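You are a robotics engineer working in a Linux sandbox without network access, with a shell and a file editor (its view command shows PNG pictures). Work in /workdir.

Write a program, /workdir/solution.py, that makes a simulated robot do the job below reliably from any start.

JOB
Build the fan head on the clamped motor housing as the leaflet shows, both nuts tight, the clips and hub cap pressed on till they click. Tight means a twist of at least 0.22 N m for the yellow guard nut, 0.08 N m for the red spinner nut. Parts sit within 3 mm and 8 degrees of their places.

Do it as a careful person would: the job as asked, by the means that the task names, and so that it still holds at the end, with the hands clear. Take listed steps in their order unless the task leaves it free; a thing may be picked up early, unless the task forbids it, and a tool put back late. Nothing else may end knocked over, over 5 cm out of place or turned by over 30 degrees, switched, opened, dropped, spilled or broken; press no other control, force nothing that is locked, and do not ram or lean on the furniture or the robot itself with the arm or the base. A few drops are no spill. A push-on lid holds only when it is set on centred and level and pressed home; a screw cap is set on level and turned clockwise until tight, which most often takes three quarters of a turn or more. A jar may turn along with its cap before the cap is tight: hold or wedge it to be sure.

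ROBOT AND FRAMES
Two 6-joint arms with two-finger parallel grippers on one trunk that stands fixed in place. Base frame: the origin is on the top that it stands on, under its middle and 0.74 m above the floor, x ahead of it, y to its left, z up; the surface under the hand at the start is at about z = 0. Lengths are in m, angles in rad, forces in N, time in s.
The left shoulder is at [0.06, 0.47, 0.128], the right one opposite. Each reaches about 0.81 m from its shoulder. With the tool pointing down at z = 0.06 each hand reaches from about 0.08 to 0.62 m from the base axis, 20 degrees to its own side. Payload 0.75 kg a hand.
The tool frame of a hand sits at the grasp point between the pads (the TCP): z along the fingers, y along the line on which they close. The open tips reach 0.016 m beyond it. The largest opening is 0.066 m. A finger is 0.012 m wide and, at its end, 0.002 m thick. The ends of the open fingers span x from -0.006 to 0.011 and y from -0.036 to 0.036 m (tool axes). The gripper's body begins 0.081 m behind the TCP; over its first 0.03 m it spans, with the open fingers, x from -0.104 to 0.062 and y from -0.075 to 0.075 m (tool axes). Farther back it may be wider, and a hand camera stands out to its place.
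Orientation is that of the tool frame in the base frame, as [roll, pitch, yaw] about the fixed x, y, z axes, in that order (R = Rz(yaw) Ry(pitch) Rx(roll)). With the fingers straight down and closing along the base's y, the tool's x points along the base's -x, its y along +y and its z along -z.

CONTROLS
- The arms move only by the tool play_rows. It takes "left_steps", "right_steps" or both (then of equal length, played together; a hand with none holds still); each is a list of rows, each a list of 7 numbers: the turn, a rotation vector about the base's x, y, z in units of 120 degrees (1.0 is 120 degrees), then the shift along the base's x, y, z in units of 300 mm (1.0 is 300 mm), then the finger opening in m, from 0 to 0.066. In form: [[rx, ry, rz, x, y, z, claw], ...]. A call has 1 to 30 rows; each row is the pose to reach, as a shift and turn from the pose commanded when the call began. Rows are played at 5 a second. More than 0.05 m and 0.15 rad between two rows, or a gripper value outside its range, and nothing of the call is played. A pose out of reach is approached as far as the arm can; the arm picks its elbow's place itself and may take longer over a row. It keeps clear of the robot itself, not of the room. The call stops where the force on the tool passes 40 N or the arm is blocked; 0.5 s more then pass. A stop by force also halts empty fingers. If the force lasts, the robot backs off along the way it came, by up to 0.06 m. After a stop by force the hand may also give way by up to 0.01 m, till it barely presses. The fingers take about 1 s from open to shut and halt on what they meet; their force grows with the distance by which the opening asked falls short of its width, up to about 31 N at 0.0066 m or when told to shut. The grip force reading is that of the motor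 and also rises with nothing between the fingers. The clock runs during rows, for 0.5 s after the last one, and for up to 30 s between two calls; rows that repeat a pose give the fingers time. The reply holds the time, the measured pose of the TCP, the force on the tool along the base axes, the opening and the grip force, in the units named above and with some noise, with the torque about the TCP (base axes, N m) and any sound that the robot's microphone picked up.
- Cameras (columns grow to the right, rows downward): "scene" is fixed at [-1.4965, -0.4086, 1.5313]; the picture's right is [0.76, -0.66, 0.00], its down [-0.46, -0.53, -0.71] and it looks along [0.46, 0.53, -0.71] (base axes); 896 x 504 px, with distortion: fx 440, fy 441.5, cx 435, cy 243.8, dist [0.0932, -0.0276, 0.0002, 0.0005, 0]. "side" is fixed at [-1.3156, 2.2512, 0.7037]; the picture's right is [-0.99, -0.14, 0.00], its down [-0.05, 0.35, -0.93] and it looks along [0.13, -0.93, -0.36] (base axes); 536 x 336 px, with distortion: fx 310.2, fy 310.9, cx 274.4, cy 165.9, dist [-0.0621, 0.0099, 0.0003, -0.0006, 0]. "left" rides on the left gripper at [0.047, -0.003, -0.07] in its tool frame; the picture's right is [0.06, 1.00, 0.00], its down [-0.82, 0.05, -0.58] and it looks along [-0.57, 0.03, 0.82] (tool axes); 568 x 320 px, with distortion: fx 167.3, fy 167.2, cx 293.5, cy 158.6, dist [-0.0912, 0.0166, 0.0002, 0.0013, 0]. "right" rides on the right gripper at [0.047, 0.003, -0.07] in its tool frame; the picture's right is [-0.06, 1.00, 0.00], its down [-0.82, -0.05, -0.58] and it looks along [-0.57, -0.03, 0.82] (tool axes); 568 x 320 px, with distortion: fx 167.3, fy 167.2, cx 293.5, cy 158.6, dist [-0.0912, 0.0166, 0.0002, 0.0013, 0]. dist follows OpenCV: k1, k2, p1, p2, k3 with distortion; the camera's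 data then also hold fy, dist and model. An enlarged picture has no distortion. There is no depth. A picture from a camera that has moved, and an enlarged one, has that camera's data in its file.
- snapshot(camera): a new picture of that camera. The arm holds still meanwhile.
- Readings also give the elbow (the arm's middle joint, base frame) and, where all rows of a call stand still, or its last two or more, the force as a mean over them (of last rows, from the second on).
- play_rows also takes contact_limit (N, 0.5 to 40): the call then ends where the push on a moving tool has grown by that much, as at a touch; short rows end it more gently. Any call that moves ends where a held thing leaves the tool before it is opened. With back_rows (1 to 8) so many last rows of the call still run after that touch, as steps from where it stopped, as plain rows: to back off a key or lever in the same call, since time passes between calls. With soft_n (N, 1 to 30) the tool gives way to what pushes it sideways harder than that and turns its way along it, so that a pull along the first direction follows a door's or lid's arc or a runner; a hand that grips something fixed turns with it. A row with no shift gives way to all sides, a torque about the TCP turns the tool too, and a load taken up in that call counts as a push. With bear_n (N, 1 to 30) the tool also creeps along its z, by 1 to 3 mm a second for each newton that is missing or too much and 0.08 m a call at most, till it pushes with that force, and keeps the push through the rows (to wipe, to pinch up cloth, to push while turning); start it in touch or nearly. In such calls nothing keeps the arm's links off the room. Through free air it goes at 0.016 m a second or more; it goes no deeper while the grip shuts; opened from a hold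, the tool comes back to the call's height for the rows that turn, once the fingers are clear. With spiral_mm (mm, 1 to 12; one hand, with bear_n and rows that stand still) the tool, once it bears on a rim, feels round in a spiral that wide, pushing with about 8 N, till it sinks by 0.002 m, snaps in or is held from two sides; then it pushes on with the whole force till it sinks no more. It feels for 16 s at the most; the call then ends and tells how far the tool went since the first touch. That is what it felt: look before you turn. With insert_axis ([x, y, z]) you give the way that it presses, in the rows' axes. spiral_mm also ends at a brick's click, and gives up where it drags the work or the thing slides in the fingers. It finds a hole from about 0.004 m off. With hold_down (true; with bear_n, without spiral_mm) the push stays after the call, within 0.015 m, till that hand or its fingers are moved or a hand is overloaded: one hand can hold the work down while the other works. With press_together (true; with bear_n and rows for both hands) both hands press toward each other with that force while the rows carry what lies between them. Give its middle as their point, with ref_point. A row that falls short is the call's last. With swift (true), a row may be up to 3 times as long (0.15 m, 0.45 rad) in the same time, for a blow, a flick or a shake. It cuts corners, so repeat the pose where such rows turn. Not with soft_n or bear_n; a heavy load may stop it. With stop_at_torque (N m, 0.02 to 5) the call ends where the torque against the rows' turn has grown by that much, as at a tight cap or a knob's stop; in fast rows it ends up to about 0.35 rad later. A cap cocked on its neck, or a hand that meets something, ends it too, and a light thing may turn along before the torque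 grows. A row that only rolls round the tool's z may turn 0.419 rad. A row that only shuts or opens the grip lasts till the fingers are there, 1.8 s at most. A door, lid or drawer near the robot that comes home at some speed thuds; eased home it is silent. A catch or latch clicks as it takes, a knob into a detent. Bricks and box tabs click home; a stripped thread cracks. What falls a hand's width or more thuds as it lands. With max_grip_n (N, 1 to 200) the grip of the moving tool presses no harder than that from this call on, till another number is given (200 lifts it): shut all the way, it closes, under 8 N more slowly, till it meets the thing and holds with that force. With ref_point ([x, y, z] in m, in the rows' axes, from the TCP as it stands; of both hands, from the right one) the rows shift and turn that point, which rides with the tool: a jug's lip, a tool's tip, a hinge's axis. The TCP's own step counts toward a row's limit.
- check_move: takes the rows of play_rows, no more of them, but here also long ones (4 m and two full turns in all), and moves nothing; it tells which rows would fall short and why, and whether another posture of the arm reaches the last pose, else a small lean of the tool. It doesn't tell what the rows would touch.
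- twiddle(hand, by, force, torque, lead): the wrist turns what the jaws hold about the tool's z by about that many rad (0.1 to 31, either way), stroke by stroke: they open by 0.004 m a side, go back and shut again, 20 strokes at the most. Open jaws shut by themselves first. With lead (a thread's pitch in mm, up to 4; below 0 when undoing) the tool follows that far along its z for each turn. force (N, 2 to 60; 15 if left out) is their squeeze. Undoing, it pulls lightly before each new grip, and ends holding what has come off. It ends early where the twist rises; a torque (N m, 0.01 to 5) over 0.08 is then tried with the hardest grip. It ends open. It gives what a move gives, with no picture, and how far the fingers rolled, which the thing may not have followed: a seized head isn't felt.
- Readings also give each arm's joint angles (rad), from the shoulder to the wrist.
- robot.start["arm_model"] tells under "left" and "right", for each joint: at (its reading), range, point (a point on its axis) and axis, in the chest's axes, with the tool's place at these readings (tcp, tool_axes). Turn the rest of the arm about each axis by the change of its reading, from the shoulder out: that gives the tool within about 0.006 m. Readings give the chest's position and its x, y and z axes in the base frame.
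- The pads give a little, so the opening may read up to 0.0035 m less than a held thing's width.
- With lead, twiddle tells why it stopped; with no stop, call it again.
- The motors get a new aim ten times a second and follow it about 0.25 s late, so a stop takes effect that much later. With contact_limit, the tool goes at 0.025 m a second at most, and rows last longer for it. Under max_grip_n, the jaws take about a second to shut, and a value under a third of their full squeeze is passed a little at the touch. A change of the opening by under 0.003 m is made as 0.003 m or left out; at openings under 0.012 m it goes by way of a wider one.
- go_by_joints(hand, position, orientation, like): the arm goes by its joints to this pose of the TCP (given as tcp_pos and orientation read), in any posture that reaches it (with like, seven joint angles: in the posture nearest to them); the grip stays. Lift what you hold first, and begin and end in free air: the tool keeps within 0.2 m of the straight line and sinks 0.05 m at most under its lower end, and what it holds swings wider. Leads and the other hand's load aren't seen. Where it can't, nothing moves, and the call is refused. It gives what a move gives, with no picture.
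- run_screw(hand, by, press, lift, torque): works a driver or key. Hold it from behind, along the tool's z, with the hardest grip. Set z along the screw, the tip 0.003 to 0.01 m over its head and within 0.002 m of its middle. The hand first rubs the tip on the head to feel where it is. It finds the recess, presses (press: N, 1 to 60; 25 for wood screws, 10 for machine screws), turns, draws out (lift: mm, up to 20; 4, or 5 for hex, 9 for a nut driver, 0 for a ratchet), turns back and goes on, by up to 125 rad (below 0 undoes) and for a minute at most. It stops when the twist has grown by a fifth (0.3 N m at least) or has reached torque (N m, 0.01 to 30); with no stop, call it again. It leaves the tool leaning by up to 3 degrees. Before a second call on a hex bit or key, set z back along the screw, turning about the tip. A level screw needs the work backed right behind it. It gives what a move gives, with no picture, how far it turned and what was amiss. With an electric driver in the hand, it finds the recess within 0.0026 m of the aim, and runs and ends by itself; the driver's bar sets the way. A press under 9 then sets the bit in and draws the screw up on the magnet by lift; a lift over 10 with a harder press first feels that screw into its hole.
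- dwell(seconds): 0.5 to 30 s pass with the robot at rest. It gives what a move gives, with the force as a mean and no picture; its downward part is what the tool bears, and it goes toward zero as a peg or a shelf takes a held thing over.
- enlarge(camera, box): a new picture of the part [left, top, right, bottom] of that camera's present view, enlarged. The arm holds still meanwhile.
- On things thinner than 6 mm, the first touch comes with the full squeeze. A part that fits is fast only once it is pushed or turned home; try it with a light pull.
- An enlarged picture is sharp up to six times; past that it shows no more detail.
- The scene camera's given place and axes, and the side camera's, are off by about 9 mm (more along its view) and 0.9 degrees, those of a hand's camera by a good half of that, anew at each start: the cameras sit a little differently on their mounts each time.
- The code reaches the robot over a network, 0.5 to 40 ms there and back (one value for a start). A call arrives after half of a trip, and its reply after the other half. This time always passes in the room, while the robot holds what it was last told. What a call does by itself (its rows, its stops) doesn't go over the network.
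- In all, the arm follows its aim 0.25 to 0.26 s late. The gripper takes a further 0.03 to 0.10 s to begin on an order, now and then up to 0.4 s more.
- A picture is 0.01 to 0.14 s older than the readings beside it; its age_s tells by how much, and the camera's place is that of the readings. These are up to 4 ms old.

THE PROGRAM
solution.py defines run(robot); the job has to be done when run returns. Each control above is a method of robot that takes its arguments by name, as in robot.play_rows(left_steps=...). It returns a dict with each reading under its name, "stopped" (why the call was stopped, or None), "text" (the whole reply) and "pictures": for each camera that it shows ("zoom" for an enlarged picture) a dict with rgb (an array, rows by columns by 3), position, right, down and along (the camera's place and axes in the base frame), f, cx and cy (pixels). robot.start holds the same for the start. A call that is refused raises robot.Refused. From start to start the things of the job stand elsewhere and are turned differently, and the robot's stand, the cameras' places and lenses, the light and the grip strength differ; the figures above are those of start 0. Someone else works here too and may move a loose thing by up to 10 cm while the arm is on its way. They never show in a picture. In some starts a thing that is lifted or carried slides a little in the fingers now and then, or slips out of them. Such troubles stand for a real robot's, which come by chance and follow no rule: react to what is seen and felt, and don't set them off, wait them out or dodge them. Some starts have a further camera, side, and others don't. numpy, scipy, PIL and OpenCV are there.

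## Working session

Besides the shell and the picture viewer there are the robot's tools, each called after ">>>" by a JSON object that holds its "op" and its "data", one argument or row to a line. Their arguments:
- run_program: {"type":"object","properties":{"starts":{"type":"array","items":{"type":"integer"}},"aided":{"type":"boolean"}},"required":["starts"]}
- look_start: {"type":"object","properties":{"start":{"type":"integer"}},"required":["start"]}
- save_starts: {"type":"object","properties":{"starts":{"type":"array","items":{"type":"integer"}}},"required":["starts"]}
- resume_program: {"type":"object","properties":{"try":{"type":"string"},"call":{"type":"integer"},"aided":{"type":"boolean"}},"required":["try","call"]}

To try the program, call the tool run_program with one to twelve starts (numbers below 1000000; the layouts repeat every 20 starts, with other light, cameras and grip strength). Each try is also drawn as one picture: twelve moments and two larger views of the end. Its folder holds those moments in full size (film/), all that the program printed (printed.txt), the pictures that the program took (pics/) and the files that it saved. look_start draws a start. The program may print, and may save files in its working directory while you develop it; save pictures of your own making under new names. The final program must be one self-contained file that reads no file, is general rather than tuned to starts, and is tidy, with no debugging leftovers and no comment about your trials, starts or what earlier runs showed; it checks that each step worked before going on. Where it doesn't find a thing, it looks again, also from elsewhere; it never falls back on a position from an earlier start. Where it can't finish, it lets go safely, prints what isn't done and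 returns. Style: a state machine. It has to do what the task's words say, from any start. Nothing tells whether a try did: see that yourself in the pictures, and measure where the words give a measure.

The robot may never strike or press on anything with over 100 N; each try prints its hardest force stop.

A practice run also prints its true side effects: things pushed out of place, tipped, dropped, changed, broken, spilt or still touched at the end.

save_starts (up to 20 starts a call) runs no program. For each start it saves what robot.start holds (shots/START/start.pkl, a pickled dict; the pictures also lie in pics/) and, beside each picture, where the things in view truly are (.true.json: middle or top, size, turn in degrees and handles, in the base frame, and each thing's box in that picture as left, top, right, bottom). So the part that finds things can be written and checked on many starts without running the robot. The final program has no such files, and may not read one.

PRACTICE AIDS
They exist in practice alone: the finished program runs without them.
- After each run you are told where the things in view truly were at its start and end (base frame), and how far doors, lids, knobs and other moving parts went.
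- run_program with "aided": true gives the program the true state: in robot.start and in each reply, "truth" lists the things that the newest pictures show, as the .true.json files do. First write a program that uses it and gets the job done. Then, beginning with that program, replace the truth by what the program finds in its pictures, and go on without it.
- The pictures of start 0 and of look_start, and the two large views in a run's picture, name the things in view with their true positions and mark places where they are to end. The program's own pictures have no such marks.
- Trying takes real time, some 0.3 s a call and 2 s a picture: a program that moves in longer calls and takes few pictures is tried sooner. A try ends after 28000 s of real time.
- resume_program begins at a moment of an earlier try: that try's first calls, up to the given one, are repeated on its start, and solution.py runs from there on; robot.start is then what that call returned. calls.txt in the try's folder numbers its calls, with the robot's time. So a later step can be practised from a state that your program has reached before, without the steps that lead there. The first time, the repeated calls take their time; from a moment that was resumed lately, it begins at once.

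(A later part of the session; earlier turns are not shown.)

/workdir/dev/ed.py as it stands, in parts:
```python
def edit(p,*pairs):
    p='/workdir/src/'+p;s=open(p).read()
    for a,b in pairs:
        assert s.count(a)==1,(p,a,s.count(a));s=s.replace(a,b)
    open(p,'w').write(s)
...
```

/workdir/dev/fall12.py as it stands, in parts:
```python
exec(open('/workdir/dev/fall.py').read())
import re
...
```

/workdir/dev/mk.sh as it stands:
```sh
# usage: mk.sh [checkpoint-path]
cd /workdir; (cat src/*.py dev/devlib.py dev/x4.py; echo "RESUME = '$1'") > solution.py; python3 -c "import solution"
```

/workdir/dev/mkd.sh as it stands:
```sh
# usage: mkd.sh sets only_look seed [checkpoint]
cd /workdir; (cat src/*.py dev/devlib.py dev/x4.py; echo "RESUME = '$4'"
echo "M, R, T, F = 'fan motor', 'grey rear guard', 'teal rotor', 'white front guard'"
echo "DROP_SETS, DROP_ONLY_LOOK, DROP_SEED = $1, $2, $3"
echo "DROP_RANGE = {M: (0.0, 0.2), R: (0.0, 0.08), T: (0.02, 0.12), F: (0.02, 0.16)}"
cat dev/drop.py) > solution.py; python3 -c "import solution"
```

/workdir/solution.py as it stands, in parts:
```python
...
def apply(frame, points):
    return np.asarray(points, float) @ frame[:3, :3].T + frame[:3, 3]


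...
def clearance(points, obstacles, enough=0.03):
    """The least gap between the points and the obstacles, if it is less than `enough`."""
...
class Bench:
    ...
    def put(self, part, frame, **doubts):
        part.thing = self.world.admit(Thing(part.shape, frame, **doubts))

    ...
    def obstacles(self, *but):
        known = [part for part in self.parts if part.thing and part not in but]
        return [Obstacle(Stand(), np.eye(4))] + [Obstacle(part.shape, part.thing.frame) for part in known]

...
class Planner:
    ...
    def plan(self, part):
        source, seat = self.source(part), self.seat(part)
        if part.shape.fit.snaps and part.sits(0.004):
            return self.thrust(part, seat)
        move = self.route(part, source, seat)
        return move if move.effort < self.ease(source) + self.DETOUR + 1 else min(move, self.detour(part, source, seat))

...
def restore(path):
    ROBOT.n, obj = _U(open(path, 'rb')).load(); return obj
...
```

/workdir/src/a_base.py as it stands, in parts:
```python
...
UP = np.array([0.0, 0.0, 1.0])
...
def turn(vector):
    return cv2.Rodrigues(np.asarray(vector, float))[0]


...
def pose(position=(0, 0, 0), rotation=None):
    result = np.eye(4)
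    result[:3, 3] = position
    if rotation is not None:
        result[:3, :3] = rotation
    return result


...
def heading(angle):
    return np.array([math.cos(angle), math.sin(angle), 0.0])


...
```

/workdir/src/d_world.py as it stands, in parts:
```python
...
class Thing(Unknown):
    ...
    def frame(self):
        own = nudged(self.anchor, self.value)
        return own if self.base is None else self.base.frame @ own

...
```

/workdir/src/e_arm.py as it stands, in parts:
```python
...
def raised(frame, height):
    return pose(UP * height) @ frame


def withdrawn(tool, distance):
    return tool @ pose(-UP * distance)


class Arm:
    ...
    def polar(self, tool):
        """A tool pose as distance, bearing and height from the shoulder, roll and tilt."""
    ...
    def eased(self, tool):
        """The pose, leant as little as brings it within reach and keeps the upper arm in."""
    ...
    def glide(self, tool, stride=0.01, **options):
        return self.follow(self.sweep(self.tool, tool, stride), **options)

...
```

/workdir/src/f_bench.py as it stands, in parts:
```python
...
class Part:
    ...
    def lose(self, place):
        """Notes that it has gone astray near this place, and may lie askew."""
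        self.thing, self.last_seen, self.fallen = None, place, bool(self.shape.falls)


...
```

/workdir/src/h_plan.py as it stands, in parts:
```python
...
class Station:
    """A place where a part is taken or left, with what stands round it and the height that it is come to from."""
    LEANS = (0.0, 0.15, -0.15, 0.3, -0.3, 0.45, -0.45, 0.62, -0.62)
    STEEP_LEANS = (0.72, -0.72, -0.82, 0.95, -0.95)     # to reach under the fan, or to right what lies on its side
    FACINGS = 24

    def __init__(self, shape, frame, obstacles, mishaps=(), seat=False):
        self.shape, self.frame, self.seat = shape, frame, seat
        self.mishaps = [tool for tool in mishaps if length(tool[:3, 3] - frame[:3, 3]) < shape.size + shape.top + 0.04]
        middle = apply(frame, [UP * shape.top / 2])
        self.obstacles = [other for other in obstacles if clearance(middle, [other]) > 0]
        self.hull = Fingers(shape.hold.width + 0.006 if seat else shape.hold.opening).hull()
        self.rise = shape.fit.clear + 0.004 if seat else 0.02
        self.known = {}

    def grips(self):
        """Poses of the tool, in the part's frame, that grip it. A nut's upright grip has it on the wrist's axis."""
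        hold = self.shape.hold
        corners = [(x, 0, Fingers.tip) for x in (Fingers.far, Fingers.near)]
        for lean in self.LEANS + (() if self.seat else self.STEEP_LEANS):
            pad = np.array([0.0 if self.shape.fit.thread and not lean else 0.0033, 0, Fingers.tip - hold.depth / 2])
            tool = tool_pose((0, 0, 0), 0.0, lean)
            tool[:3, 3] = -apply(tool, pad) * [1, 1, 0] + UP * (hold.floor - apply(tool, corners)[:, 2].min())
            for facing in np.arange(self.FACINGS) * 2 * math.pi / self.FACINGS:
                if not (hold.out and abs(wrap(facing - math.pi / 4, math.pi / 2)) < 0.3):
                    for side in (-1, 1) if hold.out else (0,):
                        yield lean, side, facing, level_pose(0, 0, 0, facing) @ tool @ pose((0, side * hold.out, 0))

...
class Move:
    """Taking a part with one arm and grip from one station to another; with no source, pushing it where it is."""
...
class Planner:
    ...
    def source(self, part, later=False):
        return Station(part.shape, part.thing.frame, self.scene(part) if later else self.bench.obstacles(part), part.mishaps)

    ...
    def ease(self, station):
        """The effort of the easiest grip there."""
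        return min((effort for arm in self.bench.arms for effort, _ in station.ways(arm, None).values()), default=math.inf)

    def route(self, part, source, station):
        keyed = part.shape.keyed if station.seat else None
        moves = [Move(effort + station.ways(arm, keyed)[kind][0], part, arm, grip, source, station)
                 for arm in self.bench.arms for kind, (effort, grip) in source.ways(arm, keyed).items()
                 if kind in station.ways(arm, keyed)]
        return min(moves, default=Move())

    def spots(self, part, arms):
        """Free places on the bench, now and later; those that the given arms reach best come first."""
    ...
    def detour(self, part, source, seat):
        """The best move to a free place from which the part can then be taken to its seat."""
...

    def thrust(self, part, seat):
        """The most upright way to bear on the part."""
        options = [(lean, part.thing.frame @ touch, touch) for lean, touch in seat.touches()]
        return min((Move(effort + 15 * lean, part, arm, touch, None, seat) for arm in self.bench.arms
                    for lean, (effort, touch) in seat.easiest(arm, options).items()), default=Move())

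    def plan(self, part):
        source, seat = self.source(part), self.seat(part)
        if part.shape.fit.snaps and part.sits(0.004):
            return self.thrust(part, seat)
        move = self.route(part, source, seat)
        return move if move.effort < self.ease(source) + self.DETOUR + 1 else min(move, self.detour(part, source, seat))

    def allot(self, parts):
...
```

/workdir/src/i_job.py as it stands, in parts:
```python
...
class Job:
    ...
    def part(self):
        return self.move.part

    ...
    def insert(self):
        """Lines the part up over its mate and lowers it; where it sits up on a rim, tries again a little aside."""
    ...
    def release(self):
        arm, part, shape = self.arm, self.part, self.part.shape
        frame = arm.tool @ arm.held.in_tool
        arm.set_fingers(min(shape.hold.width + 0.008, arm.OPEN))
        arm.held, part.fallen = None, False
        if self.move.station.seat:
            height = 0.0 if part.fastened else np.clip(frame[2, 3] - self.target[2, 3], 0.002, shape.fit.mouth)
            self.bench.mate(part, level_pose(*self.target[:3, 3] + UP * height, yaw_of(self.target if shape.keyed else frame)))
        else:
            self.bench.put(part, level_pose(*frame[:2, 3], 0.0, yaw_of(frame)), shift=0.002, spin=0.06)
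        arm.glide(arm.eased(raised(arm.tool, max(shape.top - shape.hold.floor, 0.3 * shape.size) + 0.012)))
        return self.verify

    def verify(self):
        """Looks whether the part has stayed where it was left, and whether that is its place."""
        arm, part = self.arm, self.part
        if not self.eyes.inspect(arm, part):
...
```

>>> {"op": "run_program", "data": {
  "starts": [43,147,148,149,150,151]
}}

```text
start 43: the program ran to its end; ended at 1179 s after 587 calls; force stops 0; side effects: none; picture: runs/053_start43/film.png
truly, at the start (base frame, m): fan motor middle [0.353, 0.388, 0.039], turned 150.0 degrees; grey rear guard middle [0.198, 0.183, 0.022], turned -85.0 degrees; teal rotor middle [0.416, 0.208, 0.01], turned -64.0 degrees; white front guard middle [0.213, -0.157, 0.026], turned 158.0 degrees; yellow guard nut middle [0.507, 0.358, 0.007], turned 177.0 degrees; red spinner nut middle [0.489, 0.03, 0.008], turned -97.0 degrees; teal hub cap middle [0.424, -0.381, 0.007], turned 108.0 degrees; blue guard clip middle [0.41, -0.084, 0.007], turned 87.0 degrees; blue guard clip middle [0.392, -0.161, 0.007], turned 151.0 degrees; blue guard clip middle [0.218, 0.048, 0.007], turned -102.0 degrees; blue guard clip middle [0.456, -0.129, 0.007], turned -9.0 degrees; leaflet middle [0.634, -0.09, 0.133], turned -90.0 degrees
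truly, at the end (base frame, m): fan motor middle [0.31, 0.031, 0.087], turned 86.0 degrees; grey rear guard middle [0.31, 0.029, 0.092], turned -90.0 degrees; teal rotor middle [0.307, 0.024, 0.106], turned -73.0 degrees; white front guard middle [0.31, 0.029, 0.127], turned 90.0 degrees; yellow guard nut middle [0.31, 0.03, 0.081], turned 127.0 degrees; red spinner nut middle [0.31, 0.031, 0.124], turned 89.0 degrees; teal hub cap middle [0.31, 0.029, 0.148], turned 154.0 degrees; blue guard clip middle [0.386, 0.105, 0.112], turned 24.0 degrees; blue guard clip middle [0.235, 0.106, 0.112], turned -114.0 degrees; blue guard clip middle [0.234, -0.046, 0.112], turned 109.0 degrees; blue guard clip middle [0.385, -0.047, 0.112], turned 68.0 degrees
carry: the left arm was stopped on its way
approach: the teal rotor is not where it was
approach: the red spinner nut is not where it was
carry: the right arm was stopped on its way
The fan head is built.

start 147: the program ran to its end; ended at 1224 s after 580 calls; force stops 0; side effects: none; picture: runs/053_start147/film.png
truly, at the start (base frame, m): fan motor middle [0.29, 0.359, 0.039], turned -180.0 degrees; grey rear guard middle [0.209, 0.167, 0.022], turned -54.0 degrees; teal rotor middle [0.457, 0.248, 0.01], turned -96.0 degrees; white front guard middle [0.132, -0.203, 0.026], turned 4.0 degrees; yellow guard nut middle [0.445, 0.392, 0.007], turned -98.0 degrees; red spinner nut middle [0.493, -0.095, 0.008], turned 39.0 degrees; teal hub cap middle [0.296, -0.428, 0.007], turned -153.0 degrees; blue guard clip middle [0.487, -0.275, 0.007], turned -97.0 degrees; blue guard clip middle [0.418, -0.332, 0.007], turned 162.0 degrees; blue guard clip middle [0.479, 0.014, 0.007], turned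 24.0 degrees; blue guard clip middle [0.372, -0.184, 0.007], turned -31.0 degrees; leaflet middle [0.634, -0.14, 0.133], turned -90.0 degrees
truly, at the end (base frame, m): fan motor middle [0.31, -0.021, 0.087], turned -94.0 degrees; grey rear guard middle [0.31, -0.021, 0.092], turned -91.0 degrees; teal rotor middle [0.303, -0.023, 0.106], turned -122.0 degrees; white front guard middle [0.311, -0.021, 0.127], turned -91.0 degrees; yellow guard nut middle [0.31, -0.02, 0.081], turned -163.0 degrees; teal hub cap middle [0.311, -0.021, 0.148], turned -109.0 degrees; blue guard clip middle [0.385, -0.097, 0.112], turned -57.0 degrees; blue guard clip middle [0.236, 0.056, 0.112], turned 113.0 degrees; blue guard clip middle [0.387, 0.054, 0.112], turned -69.0 degrees; leaflet middle [0.634, -0.14, 0.133], turned -90.0 degrees
carry: the left arm was stopped on its way
carry: the right arm was stopped on its way
The fan head is built.

start 148: the program ran to its end; ended at 335 s after 110 calls; force stops 0; side effects: none; picture: runs/053_start148/film.png
truly, at the start (base frame, m): fan motor middle [0.481, 0.32, 0.039], turned 31.0 degrees; grey rear guard middle [0.191, 0.078, 0.022], turned 159.0 degrees; teal rotor middle [0.554, 0.215, 0.01], turned 92.0 degrees; white front guard middle [0.282, -0.198, 0.026], turned -120.0 degrees; yellow guard nut middle [0.318, 0.33, 0.007], turned -160.0 degrees; red spinner nut middle [0.442, -0.374, 0.008], turned 125.0 degrees; teal hub cap middle [0.302, -0.368, 0.007], turned 86.0 degrees; blue guard clip middle [0.479, -0.415, 0.007], turned 85.0 degrees; blue guard clip middle [0.488, 0.016, 0.007], turned -146.0 degrees; blue guard clip middle [0.511, -0.263, 0.007], turned 44.0 degrees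; leaflet middle [0.679, -0.174, 0.133], turned -92.0 degrees
truly, at the end (base frame, m): fan motor middle [0.389, 0.143, 0.011], turned -132.0 degrees; grey rear guard middle [0.191, 0.078, 0.022], turned 159.0 degrees; teal rotor middle [0.554, 0.215, 0.01], turned 92.0 degrees; white front guard middle [0.282, -0.198, 0.026], turned -120.0 degrees; yellow guard nut middle [0.318, 0.33, 0.007], turned -160.0 degrees; red spinner nut middle [0.442, -0.374, 0.008], turned 125.0 degrees; teal hub cap middle [0.302, -0.368, 0.007], turned 86.0 degrees; blue guard clip middle [0.479, -0.415, 0.007], turned 85.0 degrees; blue guard clip middle [0.488, 0.016, 0.007], turned -146.0 degrees; blue guard clip middle [0.511, -0.263, 0.007], turned 44.0 degrees; blue guard clip middle [0.531, -0.446, 0.007], turned -147.0 degrees; leaflet middle [0.679, -0.174, 0.133], turned -92.0 degrees
carry: the left arm was stopped on its way
choose: no hand can take the fan motor to its seat
choose: no hand can take the fan motor to its seat
choose: no hand can take the fan motor to its seat
Not mounted: fan motor, grey rear guard, yellow guard nut, teal rotor, red spinner nut, white front guard, blue guard clip, blue guard clip, blue guard clip, blue guard clip, teal hub cap

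start 149: the program ran to its end; ended at 682 s after 175 calls; force stops 0; side effects: none; picture: runs/053_start149/film.png
truly, at the start (base frame, m): fan motor middle [0.344, 0.05, 0.039], turned 173.0 degrees; grey rear guard middle [0.048, 0.168, 0.022], turned -179.0 degrees; teal rotor middle [0.473, 0.181, 0.01], turned -10.0 degrees; white front guard middle [0.159, -0.273, 0.026], turned -86.0 degrees; yellow guard nut middle [0.369, 0.422, 0.007], turned 76.0 degrees; red spinner nut middle [0.385, -0.054, 0.008], turned -4.0 degrees; teal hub cap middle [0.379, -0.373, 0.007], turned 162.0 degrees; blue guard clip middle [0.347, -0.1, 0.007], turned 98.0 degrees; blue guard clip middle [0.323, -0.136, 0.007], turned -11.0 degrees; blue guard clip middle [0.287, -0.137, 0.007], turned -120.0 degrees; blue guard clip middle [0.44, -0.272, 0.007], turned 82.0 degrees; leaflet middle [0.584, -0.14, 0.133], turned -90.0 degrees
truly, at the end (base frame, m): fan motor middle [0.298, 0.01, 0.054], turned 130.0 degrees; grey rear guard middle [0.048, 0.168, 0.022], turned -179.0 degrees; teal rotor middle [0.473, 0.181, 0.01], turned -10.0 degrees; white front guard middle [0.159, -0.273, 0.026], turned -86.0 degrees; yellow guard nut middle [0.369, 0.422, 0.007], turned 76.0 degrees; red spinner nut middle [0.385, -0.054, 0.008], turned -4.0 degrees; teal hub cap middle [0.379, -0.373, 0.007], turned 162.0 degrees; blue guard clip middle [0.347, -0.1, 0.007], turned 98.0 degrees; blue guard clip middle [0.323, -0.136, 0.007], turned -11.0 degrees; blue guard clip middle [0.287, -0.137, 0.007], turned -120.0 degrees; blue guard clip middle [0.44, -0.272, 0.007], turned 82.0 degrees; leaflet middle [0.584, -0.14, 0.133], turned -90.0 degrees
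carry: the left arm was stopped on its way
choose: the left arm was stopped on its way
choose: no hand can take the fan motor to its seat
approach: the fan motor is not where it was
Not mounted: fan motor, grey rear guard, yellow guard nut, teal rotor, red spinner nut, white front guard, blue guard clip, blue guard clip, blue guard clip, blue guard clip, teal hub cap

start 150: the program ran to its end; ended at 1625 s after 281 calls; force stops 1, the hardest at 64 N; side effects: none; picture: runs/053_start150/film.png
truly, at the start (base frame, m): fan motor middle [0.49, -0.003, 0.039], turned 136.0 degrees; grey rear guard middle [0.244, 0.22, 0.022], turned -79.0 degrees; teal rotor middle [0.561, 0.224, 0.01], turned -83.0 degrees; white front guard middle [0.325, -0.198, 0.026], turned -79.0 degrees; yellow guard nut middle [0.516, 0.405, 0.007], turned 178.0 degrees; red spinner nut middle [0.438, 0.168, 0.008], turned 23.0 degrees; teal hub cap middle [0.483, -0.331, 0.007], turned 8.0 degrees; blue guard clip middle [0.44, -0.422, 0.007], turned -66.0 degrees; blue guard clip middle [0.474, -0.182, 0.007], turned -64.0 degrees; blue guard clip middle [0.414, 0.083, 0.007], turned -3.0 degrees; leaflet middle [0.634, -0.09, 0.133], turned -90.0 degrees
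truly, at the end (base frame, m): fan motor middle [0.342, -0.08, 0.011], turned 176.0 degrees; grey rear guard middle [0.244, 0.22, 0.022], turned -79.0 degrees; teal rotor middle [0.561, 0.224, 0.01], turned -83.0 degrees; white front guard middle [0.324, -0.212, 0.026], turned -79.0 degrees; yellow guard nut middle [0.516, 0.405, 0.007], turned 178.0 degrees; red spinner nut middle [0.438, 0.168, 0.008], turned 23.0 degrees; teal hub cap middle [0.483, -0.331, 0.007], turned 8.0 degrees; blue guard clip middle [0.173, 0.058, 0.007], turned 81.0 degrees; blue guard clip middle [0.44, -0.422, 0.007], turned -66.0 degrees; blue guard clip middle [0.414, 0.083, 0.007], turned -3.0 degrees
carry: the right arm was stopped on its way
choose: no hand can take the fan motor to its seat
choose: the left arm was stopped on its way
choose: no hand can take the fan motor to its seat
Not mounted: fan motor, grey rear guard, yellow guard nut, teal rotor, red spinner nut, white front guard, blue guard clip, blue guard clip, blue guard clip, blue guard clip, teal hub cap

start 151: the program ran to its end; ended at 484 s after 250 calls; force stops 0; side effects: none; picture: runs/053_start151/film.png
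truly, at the start (base frame, m): fan motor middle [0.53, -0.084, 0.039], turned 143.0 degrees; grey rear guard middle [0.279, 0.212, 0.022], turned -10.0 degrees; teal rotor middle [0.584, 0.239, 0.01], turned 63.0 degrees; white front guard middle [0.365, -0.201, 0.026], turned 3.0 degrees; yellow guard nut middle [0.541, 0.427, 0.007], turned 150.0 degrees; red spinner nut middle [0.547, -0.003, 0.008], turned 67.0 degrees; teal hub cap middle [0.53, -0.405, 0.007], turned -147.0 degrees; blue guard clip middle [0.515, 0.089, 0.007], turned -123.0 degrees; blue guard clip middle [0.459, -0.33, 0.007], turned 117.0 degrees; blue guard clip middle [0.464, 0.031, 0.007], turned -170.0 degrees; blue guard clip middle [0.283, -0.333, 0.007], turned 106.0 degrees; leaflet middle [0.685, -0.085, 0.133], turned -90.0 degrees
truly, at the end (base frame, m): fan motor middle [0.493, -0.107, 0.011], turned 154.0 degrees; grey rear guard middle [0.279, 0.212, 0.022], turned -10.0 degrees; teal rotor middle [0.584, 0.239, 0.01], turned 63.0 degrees; white front guard middle [0.353, -0.212, 0.026], turned 5.0 degrees; yellow guard nut middle [0.541, 0.427, 0.007], turned 150.0 degrees; red spinner nut middle [0.547, -0.003, 0.008], turned 67.0 degrees; teal hub cap middle [0.53, -0.405, 0.007], turned -147.0 degrees; blue guard clip middle [0.515, 0.089, 0.007], turned -123.0 degrees; blue guard clip middle [0.459, -0.33, 0.007], turned 117.0 degrees; blue guard clip middle [0.464, 0.031, 0.007], turned -170.0 degrees; blue guard clip middle [0.283, -0.333, 0.007], turned 106.0 degrees
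survey: the left camera did not see the housing and a guard well
carry: the right arm was stopped on its way
choose: no hand can take the fan motor to its seat
choose: no hand can take the fan motor to its seat
choose: no hand can take the fan motor to its seat
Not mounted: fan motor, grey rear guard, yellow guard nut, teal rotor, red spinner nut, white front guard, blue guard clip, blue guard clip, blue guard clip, blue guard clip, teal hub cap
```

```bash
cd /workdir && for d in runs/0[2-4]*; do n=${d#runs/}; r=${n%%_*}; [ $r -le 47 ] && [ -f $d/log.txt ] && grep -B3 -E "TROUBLE (carry|lift|insert).*(stopped on its way|not in the fingers)" $d/log.txt | grep -E "STATE|TROUBLE" | sed "s/^/$n /" | cut -c1-120 | tr '\n' '|' | cut -c1-260 && echo; done | grep . ; ls runs | grep -E "^0(3[5-9]|4[0-7])" | wc -l
```

```text
030_start42 [78 79] STATE carry fan motor|030_start42 [79 81] TROUBLE carry the right arm was stopped on its way|
036_start66 [147 211] STATE lift grey rear guard|036_start66 [148 213] TROUBLE lift the grey rear guard is not in the fingers|
042_start87 [70 89] STATE lift fan motor|042_start87 [71 91] TROUBLE lift the fan motor is not in the fingers|042_start87 [228 404] STATE carry teal rotor|042_start87 [229 407] TROUBLE carry the left arm was stopped on its way|
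043_start95 [212 354] TROUBLE insert the teal rotor is not in the fingers|
043_start96 [371 702] STATE carry white front guard|043_start96 [372 704] TROUBLE carry the right arm was stopped on its way|
044_start100 [237 396] STATE lift teal rotor|044_start100 [238 399] TROUBLE lift the teal rotor is not in the fingers|
044_start101 [362 706] STATE carry white front guard|044_start101 [363 709] TROUBLE carry the right arm was stopped on its way|
044_start110 [193 334] STATE lift teal rotor|044_start110 [194 337] TROUBLE lift the teal rotor is not in the fingers|
046_start129 [73 98] STATE lift fan motor|046_start129 [74 100] TROUBLE lift the fan motor is not in the fingers|
047_start142 [385 755] STATE carry white front guard|047_start142 [386 761] TROUBLE carry the right arm was stopped on its way|
95
```

```bash
cd /workdir && for s in 148 149 150 151; do echo == $s; awk '/DROP/{f=1} f' runs/053_start$s/log.txt | grep -E "DROP|near|TROUBLE|MOVE|HOME" | cut -c1-140 | head -14; done; grep -n "TROUBLE" -B12 runs/053_start151/log.txt | head -40 | cut -c1-160
```

```text
== 148
[76 90] DROP fan motor at 83 mm row 1 11
[76 90] TROUBLE carry the left arm was stopped on its way
[84 117] near fan motor [375.6 155.5   9.5] 0.84 154/183 mid [391.4 140.1  10.3] z [ 73.6 -67.6  -1.4] 14s
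[86 133] near fan motor [375.6 154.6  10.6] 0.70 105/183 mid [388.9 140.3   4.9] z [ 71.6 -69.8  -1.6] 11s
[89 153] near fan motor [375.6 154.6  10.6] 0.75 138/185 mid [390.3 142.4   6.6] z [ 75.2 -65.3  -9. ] 14s
[89 153] TROUBLE choose no hand can take the fan motor to its seat
[94 189] near fan motor [375.7 154.9   9.2] 0.83 152/184 mid [390.9 140.4   9.5] z [ 73.5 -67.8  -2. ] 13s
[96 205] near fan motor [375.1 155.    9.9] 0.71 108/185 mid [388.9 140.3   4.9] z [ 72.3 -69.1  -0.2] 11s
[99 225] near fan motor [375.1 155.    9.9] 0.79 144/183 mid [391.  140.4  10.3] z [ 73.8 -67.5   0.6] 17s
[99 225] TROUBLE choose no hand can take the fan motor to its seat
[104 268] near fan motor [376.4 154.6   7.4] 0.83 152/183 mid [391.1 140.3  10. ] z [ 73.8 -67.5  -1.1] 17s
[106 287] near fan motor [375.3 154.8  10.2] 0.70 105/186 mid [388.4 140.3   4. ] z [ 72.  -69.4  -1.2] 14s
[109 311] near fan motor [375.3 154.8  10.2] 0.77 140/183 mid [390.9 140.5  10.8] z [ 73.8 -67.5   0.6] 19s
[109 311] TROUBLE choose no hand can take the fan motor to its seat
== 149
[99 119] DROP fan motor at 30 mm row 13 22
[99 119] TROUBLE carry the left arm was stopped on its way
[105 132] near fan motor [260.7 -20.6 111. ] 0.64 46/72 mid [259.  -23.2  89.3] z [-22.6 -22.2  94.8] 9s
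[107 143] near fan motor [257.7 -24.4  94.5] 0.60 43/72 mid [260.1 -26.7  94.1] z [ -7.2 -38.3  92.1] 10s
[109 157] near fan motor [257.7 -24.4  94.5] 0.53 38/72 mid [253.  -21.7  94.4] z [-44.6  -0.2  89.5] 10s
[115 185] near fan motor [301.2  12.9  49.2] 0.81 99/125 mid [299.3   8.5  51.4] z [  0.4  -0.1 100. ] 12s
[117 200] near fan motor [299.4   8.5  56.9] 0.82 54/72 mid [303.3   8.   37.8] z [-26.9   6.4  96.1] 9s
[119 212] near fan motor [299.4   8.5  56.9] 0.86 54/72 mid [298.3   5.1  43.1] z [ 9.7 30.  94.9] 8s
[127 278] TROUBLE choose the left arm was stopped on its way
[127 278] TROUBLE choose no hand can take the fan motor to its seat
[137 361] near fan motor [-33.8 238.7   8. ] 0.42 78/189 mid [-37.  218.6   8.9] z [ -6.3 -95.   30.7] 16s
[147 460] near fan motor [305.8 621.1 -17.5] 0.53 16/30 mid [295.1 617.6  -1.1] z [-15.2 -72.4 -67.2] 13s
[157 554] near fan motor [117.8 242.1  15.4] 0.47 56/119 mid [116.  246.5  28.6] z [ 74.4  56.2 -36.1] 15s
[164 623] near fan motor [299.9   9.3  56.2] 0.79 95/124 mid [299.3   8.5  51.3] z [  0.6  -0.1 100. ] 14s
== 150
[89 98] DROP fan motor at 38 mm row 13 21
[89 98] TROUBLE carry the right arm was stopped on its way
[95 112] near fan motor [305.7  30.4 111. ] 0.52 65/136 mid [302.1  35.5  96.8] z [-42.7  42.5  79.8] 11s
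[103 166] near fan motor [ 336.9 -101.3   12.2] 0.75 135/185 mid [337.3 -79.4   9.2] z [  8.   97.9 -18.7] 13s
[105 182] near fan motor [ 335.5 -100.5   13.2] 0.94 129/147 mid [338.4 -81.    7.6] z [ 14.3  93.2 -33.3] 11s
[108 202] near fan motor [ 335.3 -101.1   14.7] 0.81 101/152 mid [335.7 -81.7   5. ] z [ -2.8  93.5 -35.5] 12s
[117 260] near fan motor [334.6 -99.5  18.5] 0.72 130/183 mid [337.5 -79.4   9.7] z [  7.9  98.  -18.4] 15s
[119 278] near fan motor [ 335.8 -100.5   13.6] 0.95 123/147 mid [339.  -81.4   7. ] z [ 14.3  93.1 -33.7] 15s
[122 302] near fan motor [ 335.9 -101.5   14.3] 0.82 102/153 mid [336.  -81.    5.8] z [ -2.3  93.7 -35. ] 16s
[130 354] near fan motor [336.4 -99.7  13.2] 0.73 130/182 mid [337.3 -79.3   9.5] z [  7.7  97.9 -18.8] 15s
[132 372] near fan motor [ 335.6 -100.4   13.5] 0.93 125/150 mid [338.5 -81.2   7.4] z [ 14.4  93.4 -32.8] 15s
[135 396] near fan motor [ 335.4 -101.3   14.5] 0.82 95/147 mid [333.9 -82.5   2. ] z [ -2.9  93.8 -34.6] 13s
[145 487] near fan motor [ 333.3 -100.5   16.8] 0.72 129/182 mid [337.3 -79.3   9.7] z [  7.8  98.  -18.3] 14s
[147 505] near fan motor [ 335.7 -100.4   13.6] 0.92 124/147 mid [338.4 -80.6   7.4] z [ 14.1  93.3 -33.2] 14s
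== 151
[219 241] DROP fan motor at 112 mm row 9 21
[219 241] TROUBLE carry the right arm was stopped on its way
[227 264] near fan motor [494.6 -86.1  10.7] 0.83 111/134 mid [ 484.4 -107.2   10.4] z [-44.3 -89.6   0.2] 12s
[229 279] near fan motor [493.9 -88.   10.4] 0.77 141/183 mid [ 484.6 -106.6    9.4] z [-44.4 -89.6  -1. ] 13s
[231 297] near fan motor [493.9 -88.   10.4] 0.76 141/185 mid [ 485.7 -106.1    7.8] z [-43.  -90.2  -3.5] 18s
[231 297] TROUBLE choose no hand can take the fan motor to its seat
[236 338] near fan motor [494.5 -84.5   8.4] 0.81 109/134 mid [ 484.6 -107.1   10. ] z [-44.1 -89.7   0.1] 17s
[238 358] near fan motor [494.1 -87.8  10. ] 0.80 148/186 mid [ 485.  -107.    10.5] z [-44.2 -89.7   0.4] 18s
[240 380] near fan motor [494.1 -87.8  10. ] 0.75 138/183 mid [ 485.1 -106.6    9. ] z [-43.6 -90.   -2. ] 17s
[240 380] TROUBLE choose no hand can take the fan motor to its seat
[245 421] near fan motor [495.5 -85.8  14.1] 0.80 107/133 mid [ 484.6 -106.8    9.7] z [-44.5 -89.6  -0.5] 16s
[247 441] near fan motor [494.2 -87.6   9.8] 0.79 144/183 mid [ 484.7 -106.9    9.5] z [-44.4 -89.6  -0.2] 17s
[249 462] near fan motor [494.2 -87.6   9.8] 0.76 139/183 mid [ 485.1 -106.7    9. ] z [-43.7 -89.9  -2.2] 17s
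[249 462] TROUBLE choose no hand can take the fan motor to its seat
63-[85 64] look white front guard 0.95 n 118/154 moved [-0.7 -0.3  0.1 -2.7  0.5 -0.2]
64-[86 64] look motor housing 0.59 n 27/80 moved [-0.4 -0.3  0.  -2.7  3.5 -6.2]
65-[89 71] look grey rear guard 0.59 n 104/219 moved [ 49.1  19.4   3.   -1.3   3.5 -93.3]
66-[90 71] look motor housing 0.23 n 19/81 moved [ -3.6  -2.5   7.6 -34.   -9.7 -17.6]
67-[91 75] look nothing to see
68-[92 75] look motor housing 0.33 n 35/105 moved [ 1.3 -1.2 -2.8  1.5 -2.7 11.5]
69-[94 79] look grey rear guard 0.50 n 28/223 moved [-11.  -13.1  11.2  42.   21.3  15.5]
70-[95 79] look motor housing 0.25 n 26/104 moved [-11.9  -8.2   2.5  -0.5  11.1  -2.4]
71-[97 82] look grey rear guard 0.48 n 94/232 moved [-2.  -1.3 -0.1  4.8  3.   7.5]
72-[98 82] look motor housing 0.06 n 3/81 moved [ 0.2 -1.2  2.5 -8.6  1.1  1.3]
73-[100 88] look grey rear guard 0.07 n 15/232 moved [-0.1  3.1 -0.1  1.8 -4.  -3.4]
74-[101 88] look motor housing 0.17 n 9/76 moved [-2.7 -4.2  2.8 -7.6  0.6 -9.9]
75:[101 88] TROUBLE survey the left camera did not see the housing and a guard well
--
147-[213 233]   glide  miss [-0.8 -0.8 -1.3] [0.8 5.  2.6] F [-6.2 -4.1 -2.3] w 28.1
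148-[213 233]   trim  miss [-0.9 -0.9 -1.3] [0.8 5.  2.6] F [-6.2 -4.1 -2.3]
149-[214 234]   fingers 14.9
150-[215 234] regard fan motor 0.96 0.96 n 92/129 moved [ 0.1 -0.1  0.6  3.2 -0.8 10. ]
151-[215 234]   held [14.6 -0.  54.1] [-290.    -1.3 -957. ]
152-[215 234] STATE lift fan motor
153-[216 236]   glide  miss [-1.  -1.  -4.4] [-0.3  7.  -2.2] F [-9.6 -8.2 -5.9] w 14.9
154-[217 236] regard fan motor 0.94 0.93 n 89/129 moved [0.  0.  0.  0.1 0.1 0.8]
155-[217 236]   held [14.6 -0.  54.1] [-289.9   -1.4 -957.1]
156-[217 236] STATE carry fan motor
157-[218 239] REPLY play_rows None thud []
158-[219 241] DROP fan motor at 112 mm row 9 21
159:[219 241] TROUBLE carry the right arm was stopped on its way
160-[219 241] STATE recover fan motor
161-[220 242]   push 0  F [13.9 18.2  4.5] at [418.2 -39.8 172.5]  w 0.0
162-[221 243]   fingers 28.1
163-[222 246]   glide  miss [-1.6 -0.6 12.7] [-15.  -18.2   7.8] F [ 9.2 12.4  7.4] w 28.1
164-[222 246] STATE choose 
165-[225 249] hunt fan motor [495. -89.  17.] 0.84 129/153 mid [ 486.5 -105.6    6.5] z [-37.9 -90.5 -19.4] 11s
166-[227 264] near fan motor [494.6 -86.1  10.7] 0.83 111/134 mid [ 484.4 -107.2   10.4] z [-44.3 -89.6   0.2] 12s
167-[229 279] near fan motor [493.9 -88.   10.4] 0.77 141/183 mid [ 484.6 -106.6    9.4] z [-44.4 -89.6  -1. ] 13s
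168-[231 297] near fan motor [493.9 -88.   10.4] 0.76 141/185 mid [ 485.7 -106.1    7.8] z [-43.  -90.2  -3.5] 18s
169:[231 297] TROUBLE choose no hand can take the fan motor to its seat
170-[231 297] STATE recover None
171-[231 297] STATE choose 
172-[234 318] hunt fan motor [495. -86.  17.] 0.82 126/153 mid [ 486.  -103.9    4.5] z [-39.4 -90.  -18.5] 16s
```

```bash
cd /workdir && python3 - <<'E'
import sys; sys.path.insert(0,'/workdir/dev')
from ed import *
edit('h_plan.py',
('''    STEEP_LEANS = (0.72, -0.72, -0.82, 0.95, -0.95)     # to reach under the fan, or to right what lies on its side
''','''    STEEP_LEANS = (0.72, -0.72, -0.82, 0.95, -0.95)     # to reach under the fan, or to right what lies on its side
    SIDE_LEANS = (1.2, -1.2)                            # to turn round what lies on its side
'''),
('''        self.shape, self.frame, self.seat = shape, frame, seat
''','''        self.shape, self.frame, self.seat, self.lying = shape, frame, seat, frame[2, 2] < 0.5
'''),
("self.LEANS + (() if self.seat else self.STEEP_LEANS):","self.LEANS + self.STEEP_LEANS * (not self.seat) + self.SIDE_LEANS * self.lying:"),
('''    def thrust(self, part, seat):
''','''    def turn_round(self, part, source):
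        """The best move that leaves a lying part with its top towards an arm, which can then stand it up."""
        best, (x, y) = Move(), source.frame[:2, 2]
        level = turn(np.cross(source.frame[:3, 2], heading(math.atan2(y, x)))) @ source.frame[:3, :3]
        for arm in self.bench.arms:
            for upright in self.spots(part, [arm]):
                axes = turn(UP * (arm.polar(upright.frame)[1] + math.pi - math.atan2(y, x))) @ level
                middle = pose(upright.frame[:3, 3] + UP * 0.8 * part.shape.size, axes)
                lying = Station(part.shape, withdrawn(middle, part.shape.top / 2), upright.obstacles)
                move = self.route(part, source, lying)
                move.effort += self.route(part, lying, upright).effort
                best = min(best, move)
        return best

    def thrust(self, part, seat):
'''),
('''        return move if move.effort < self.ease(source) + self.DETOUR + 1 else min(move, self.detour(part, source, seat))
''','''        if move.effort >= self.ease(source) + self.DETOUR + 1:
            move = min(move, self.detour(part, source, seat))
        return self.turn_round(part, source) if source.lying and not move.part else move
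'''))
edit('h_plan.py',("frame[2, 2] < 0.5","bool(frame[2, 2] < 0.5)"))
edit('i_job.py',
('''        arm.glide(arm.eased(raised(arm.tool, max(shape.top - shape.hold.floor, 0.3 * shape.size) + 0.012)))
        return self.verify
''','''        arm.glide(arm.eased(raised(arm.tool, max(shape.top - shape.hold.floor, 0.3 * shape.size) + 0.012)))
        if self.move.station.lying:
            part.lose(frame[:3, 3])
            return self.choose
        return self.verify
'''))
E
for s in 148 150 151; do ls runs/053_start$s | grep -E "^ck_.*choose" | tr '\n' ' '; echo; done; sed -n 1,200p dev/devlib.py | grep -n -A22 "def checkpoint"
```

```text
ck_045_choose.pkl ck_079_choose.pkl ck_089_choose.pkl ck_099_choose.pkl ck_109_choose.pkl 
ck_052_choose.pkl ck_092_choose.pkl ck_180_choose.pkl ck_280_choose.pkl 
ck_174_choose.pkl ck_222_choose.pkl ck_231_choose.pkl ck_240_choose.pkl ck_249_choose.pkl 
61:def checkpoint(obj, tag):
62-    with open('ck_%s.pkl' % tag, 'wb') as f: _P(f).dump((ROBOT.n, obj))
63-def restore(path):
64-    ROBOT.n, obj = _U(open(path, 'rb')).load(); return obj
65-def run(robot):
66-    global ROBOT
67-    ROBOT = Proxy(robot); t = time.process_time()
68-    try: main(ROBOT)
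69-    except Exception: log(traceback.format_exc()); print('EXC', traceback.format_exc()[-300:])
70-    log('cpu', time.process_time() - t)
71-_track = Arm.track
72-def _ltrack(s, path, opening=None, free=True, start=None):
73-    q0, give, c0 = s.angles.copy(), s.give.copy(), s.commanded.copy(); t0 = ROBOT.t
74-    r = _track(s, path, opening, free, start)
75-    with open('track.pkl', 'ab') as f: pickle.dump(dict(n=ROBOT.n, side=s.side, q0=q0, path=np.array(path), give=give, q=s.angles.copy(), free=free, done=r, t=(t0, ROBOT.t), held=s.held and s.held.shape.name), f)
76-    return r
77-Arm.track = _ltrack
78-_fa = fit_askew
79-def fit_askew(view, shape, fall, hint, guesses, hiders):
80-    t = time.process_time(); s = _fa(view, shape, fall, hint, guesses, hiders); _SG.clear(); f = view.camera @ s.frame; tag = '%03d_hunt' % ROBOT.n
81-    cv2.imwrite('s' + tag + '.jpg', overlay(s))
82-    pickle.dump(dict(pic=rawpic(view), camera=view.camera, mount=view.calibration.mount, hint=hint, frame=s.frame), open('s' + tag + '.pkl', 'wb'))
83-    log("near" if len(guesses) else "hunt", shape.name, hint * 1e3, '%.2f %d/%d' % (s.share, s.count, s.drawn), 'mid', apply(f, UP * shape.top / 2) * 1e3, 'z', f[:3, 2] * 100, '%.0fs' % (time.process_time() - t))
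```

```bash
cd /workdir && sh dev/mk.sh && cat > dev/lie.py <<'E'
import sys, time, math, numpy as np
sys.path.insert(0,'/workdir')
import solution as S
from solution import *
class R: n=0; t=0
S.ROBOT=R()
rng=np.random.default_rng(1)
for ck in sys.argv[1:]:
    j=S.restore(ck); m=j.parts[0]; res=[]
    for i in range(25):
        while True:
            p=np.array([rng.uniform(0.15,0.55),rng.uniform(-0.35,0.35),0.0111]); yaw=rng.uniform(0,6.28)
            f=pose(p,turn(UP*yaw)@turn([0,math.pi/2,0])@turn(UP*math.pi/2))@pose(-UP*0.038)
            m.thing=None
            if clearance(apply(f,[UP*z for z in (0.005,0.03,0.05,0.075)]),j.bench.obstacles(m))>0.014: break
        j.bench.put(m,f); t=time.process_time(); mv=j.planner.plan(m)
        res.append('-' if not mv.part else 'S' if mv.station.seat else 'T' if mv.station.lying else 'U')
        if not mv.part: print('  none',np.round(p,2),round(math.degrees(yaw)),round(clearance(apply(f,[UP*0.043]),j.bench.obstacles(m),0.1),3))
        elif mv.station.lying: print('  T %.1f lean %.2f %s %.1fs'%(mv.effort,math.asin(mv.grip[2,0]),mv.arm.side,time.process_time()-t))
    print(ck,''.join(res))
E
cd /tmp && python3 /workdir/dev/lie.py /workdir/runs/053_start148/ck_089_choose.pkl /workdir/runs/053_start151/ck_231_choose.pkl 2>&1 | tail -50
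```

```text
  T 11.4 lean 1.20 right 4.1s
  none [0.5 0.1 0. ] 330 0.052
  T 12.7 lean 1.20 right 3.8s
  T 14.2 lean 1.20 right 4.0s
  none [0.5 0.1 0. ] 292 0.056
  T 11.6 lean 1.20 right 3.8s
  none [0.5 0.1 0. ] 330 0.04
  none [ 0.5 -0.1  0. ] 351 0.07
/workdir/runs/053_start148/ck_089_choose.pkl UTS-USTSTUSUUS-TUS-SUSSU-
  none [ 0.6 -0.2  0. ] 306 0.033
  none [ 0.2 -0.2  0. ] 243 0.1
  none [ 0.5 -0.1  0. ] 8 0.072
  none [ 0.5 -0.1  0. ] 30 0.05
  T 10.9 lean 1.20 left 4.9s
/workdir/runs/053_start151/ck_231_choose.pkl USS-SS-USUUUS-S-TUUUSSUUU
```

```bash
cd /workdir && sed -i 's/SIDE_LEANS = (1.2, -1.2)       /SIDE_LEANS = (1.2, -1.2, 1.5)  /' src/h_plan.py && grep -n "SIDE_LEANS =" src/h_plan.py && sh dev/mk.sh && cd /tmp && python3 /workdir/dev/lie.py /workdir/runs/053_start148/ck_089_choose.pkl /workdir/runs/053_start151/ck_231_choose.pkl 2>&1 | tail -50
```

```text
8:    SIDE_LEANS = (1.2, -1.2, 1.5)                       # to turn round what lies on its side
  T 11.4 lean 1.20 right 4.4s
  T 10.6 lean -1.50 left 3.8s
  T 12.7 lean 1.20 right 4.3s
  T 14.2 lean 1.20 right 4.0s
  T 10.9 lean -1.50 left 3.5s
  T 11.6 lean 1.20 right 4.2s
  T 10.7 lean -1.50 left 4.1s
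  none [ 0.5 -0.1  0. ] 351 0.07
/workdir/runs/053_start148/ck_089_choose.pkl UTSTUSTSTUSUUSTTUSTSUSSU-
  none [ 0.6 -0.2  0. ] 306 0.033
  none [ 0.2 -0.2  0. ] 243 0.1
  none [ 0.5 -0.1  0. ] 8 0.072
  none [ 0.5 -0.1  0. ] 30 0.05
  T 9.4 lean -1.50 right 5.2s
/workdir/runs/053_start151/ck_231_choose.pkl USS-SS-USUUUS-S-TUUUSSUUU
```

```bash
cd /workdir && sh dev/mk.sh /workdir/runs/053_start148/ck_089_choose.pkl
```

```text
(no output)
```

>>> {"op": "resume_program", "data": {
  "try": "053_start148",
  "call": 89
}}

```text
start 148: the program ran to its end; ended at 1310 s after 535 calls; force stops 0; side effects: none; picture: runs/054_start148/film.png
truly, at the start (base frame, m): fan motor middle [0.481, 0.32, 0.039], turned 31.0 degrees; grey rear guard middle [0.191, 0.078, 0.022], turned 159.0 degrees; teal rotor middle [0.554, 0.215, 0.01], turned 92.0 degrees; white front guard middle [0.282, -0.198, 0.026], turned -120.0 degrees; yellow guard nut middle [0.318, 0.33, 0.007], turned -160.0 degrees; red spinner nut middle [0.442, -0.374, 0.008], turned 125.0 degrees; teal hub cap middle [0.302, -0.368, 0.007], turned 86.0 degrees; blue guard clip middle [0.479, -0.415, 0.007], turned 85.0 degrees; blue guard clip middle [0.488, 0.016, 0.007], turned -146.0 degrees; blue guard clip middle [0.511, -0.263, 0.007], turned 44.0 degrees; leaflet middle [0.679, -0.174, 0.133], turned -92.0 degrees
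truly, at the end (base frame, m): fan motor middle [0.36, -0.021, 0.087], turned 87.0 degrees; grey rear guard middle [0.36, -0.021, 0.092], turned -180.0 degrees; teal rotor middle [0.368, -0.019, 0.106], turned 49.0 degrees; white front guard middle [0.36, -0.022, 0.127], turned -90.0 degrees; yellow guard nut middle [0.36, -0.02, 0.081], turned 136.0 degrees; teal hub cap middle [0.36, -0.022, 0.148], turned 50.0 degrees; blue guard clip middle [0.284, 0.055, 0.112], turned -112.0 degrees; blue guard clip middle [0.436, -0.096, 0.112], turned 19.0 degrees; leaflet middle [0.679, -0.174, 0.133], turned -92.0 degrees
verify: the blue guard clip is not home
The fan head is built.
```

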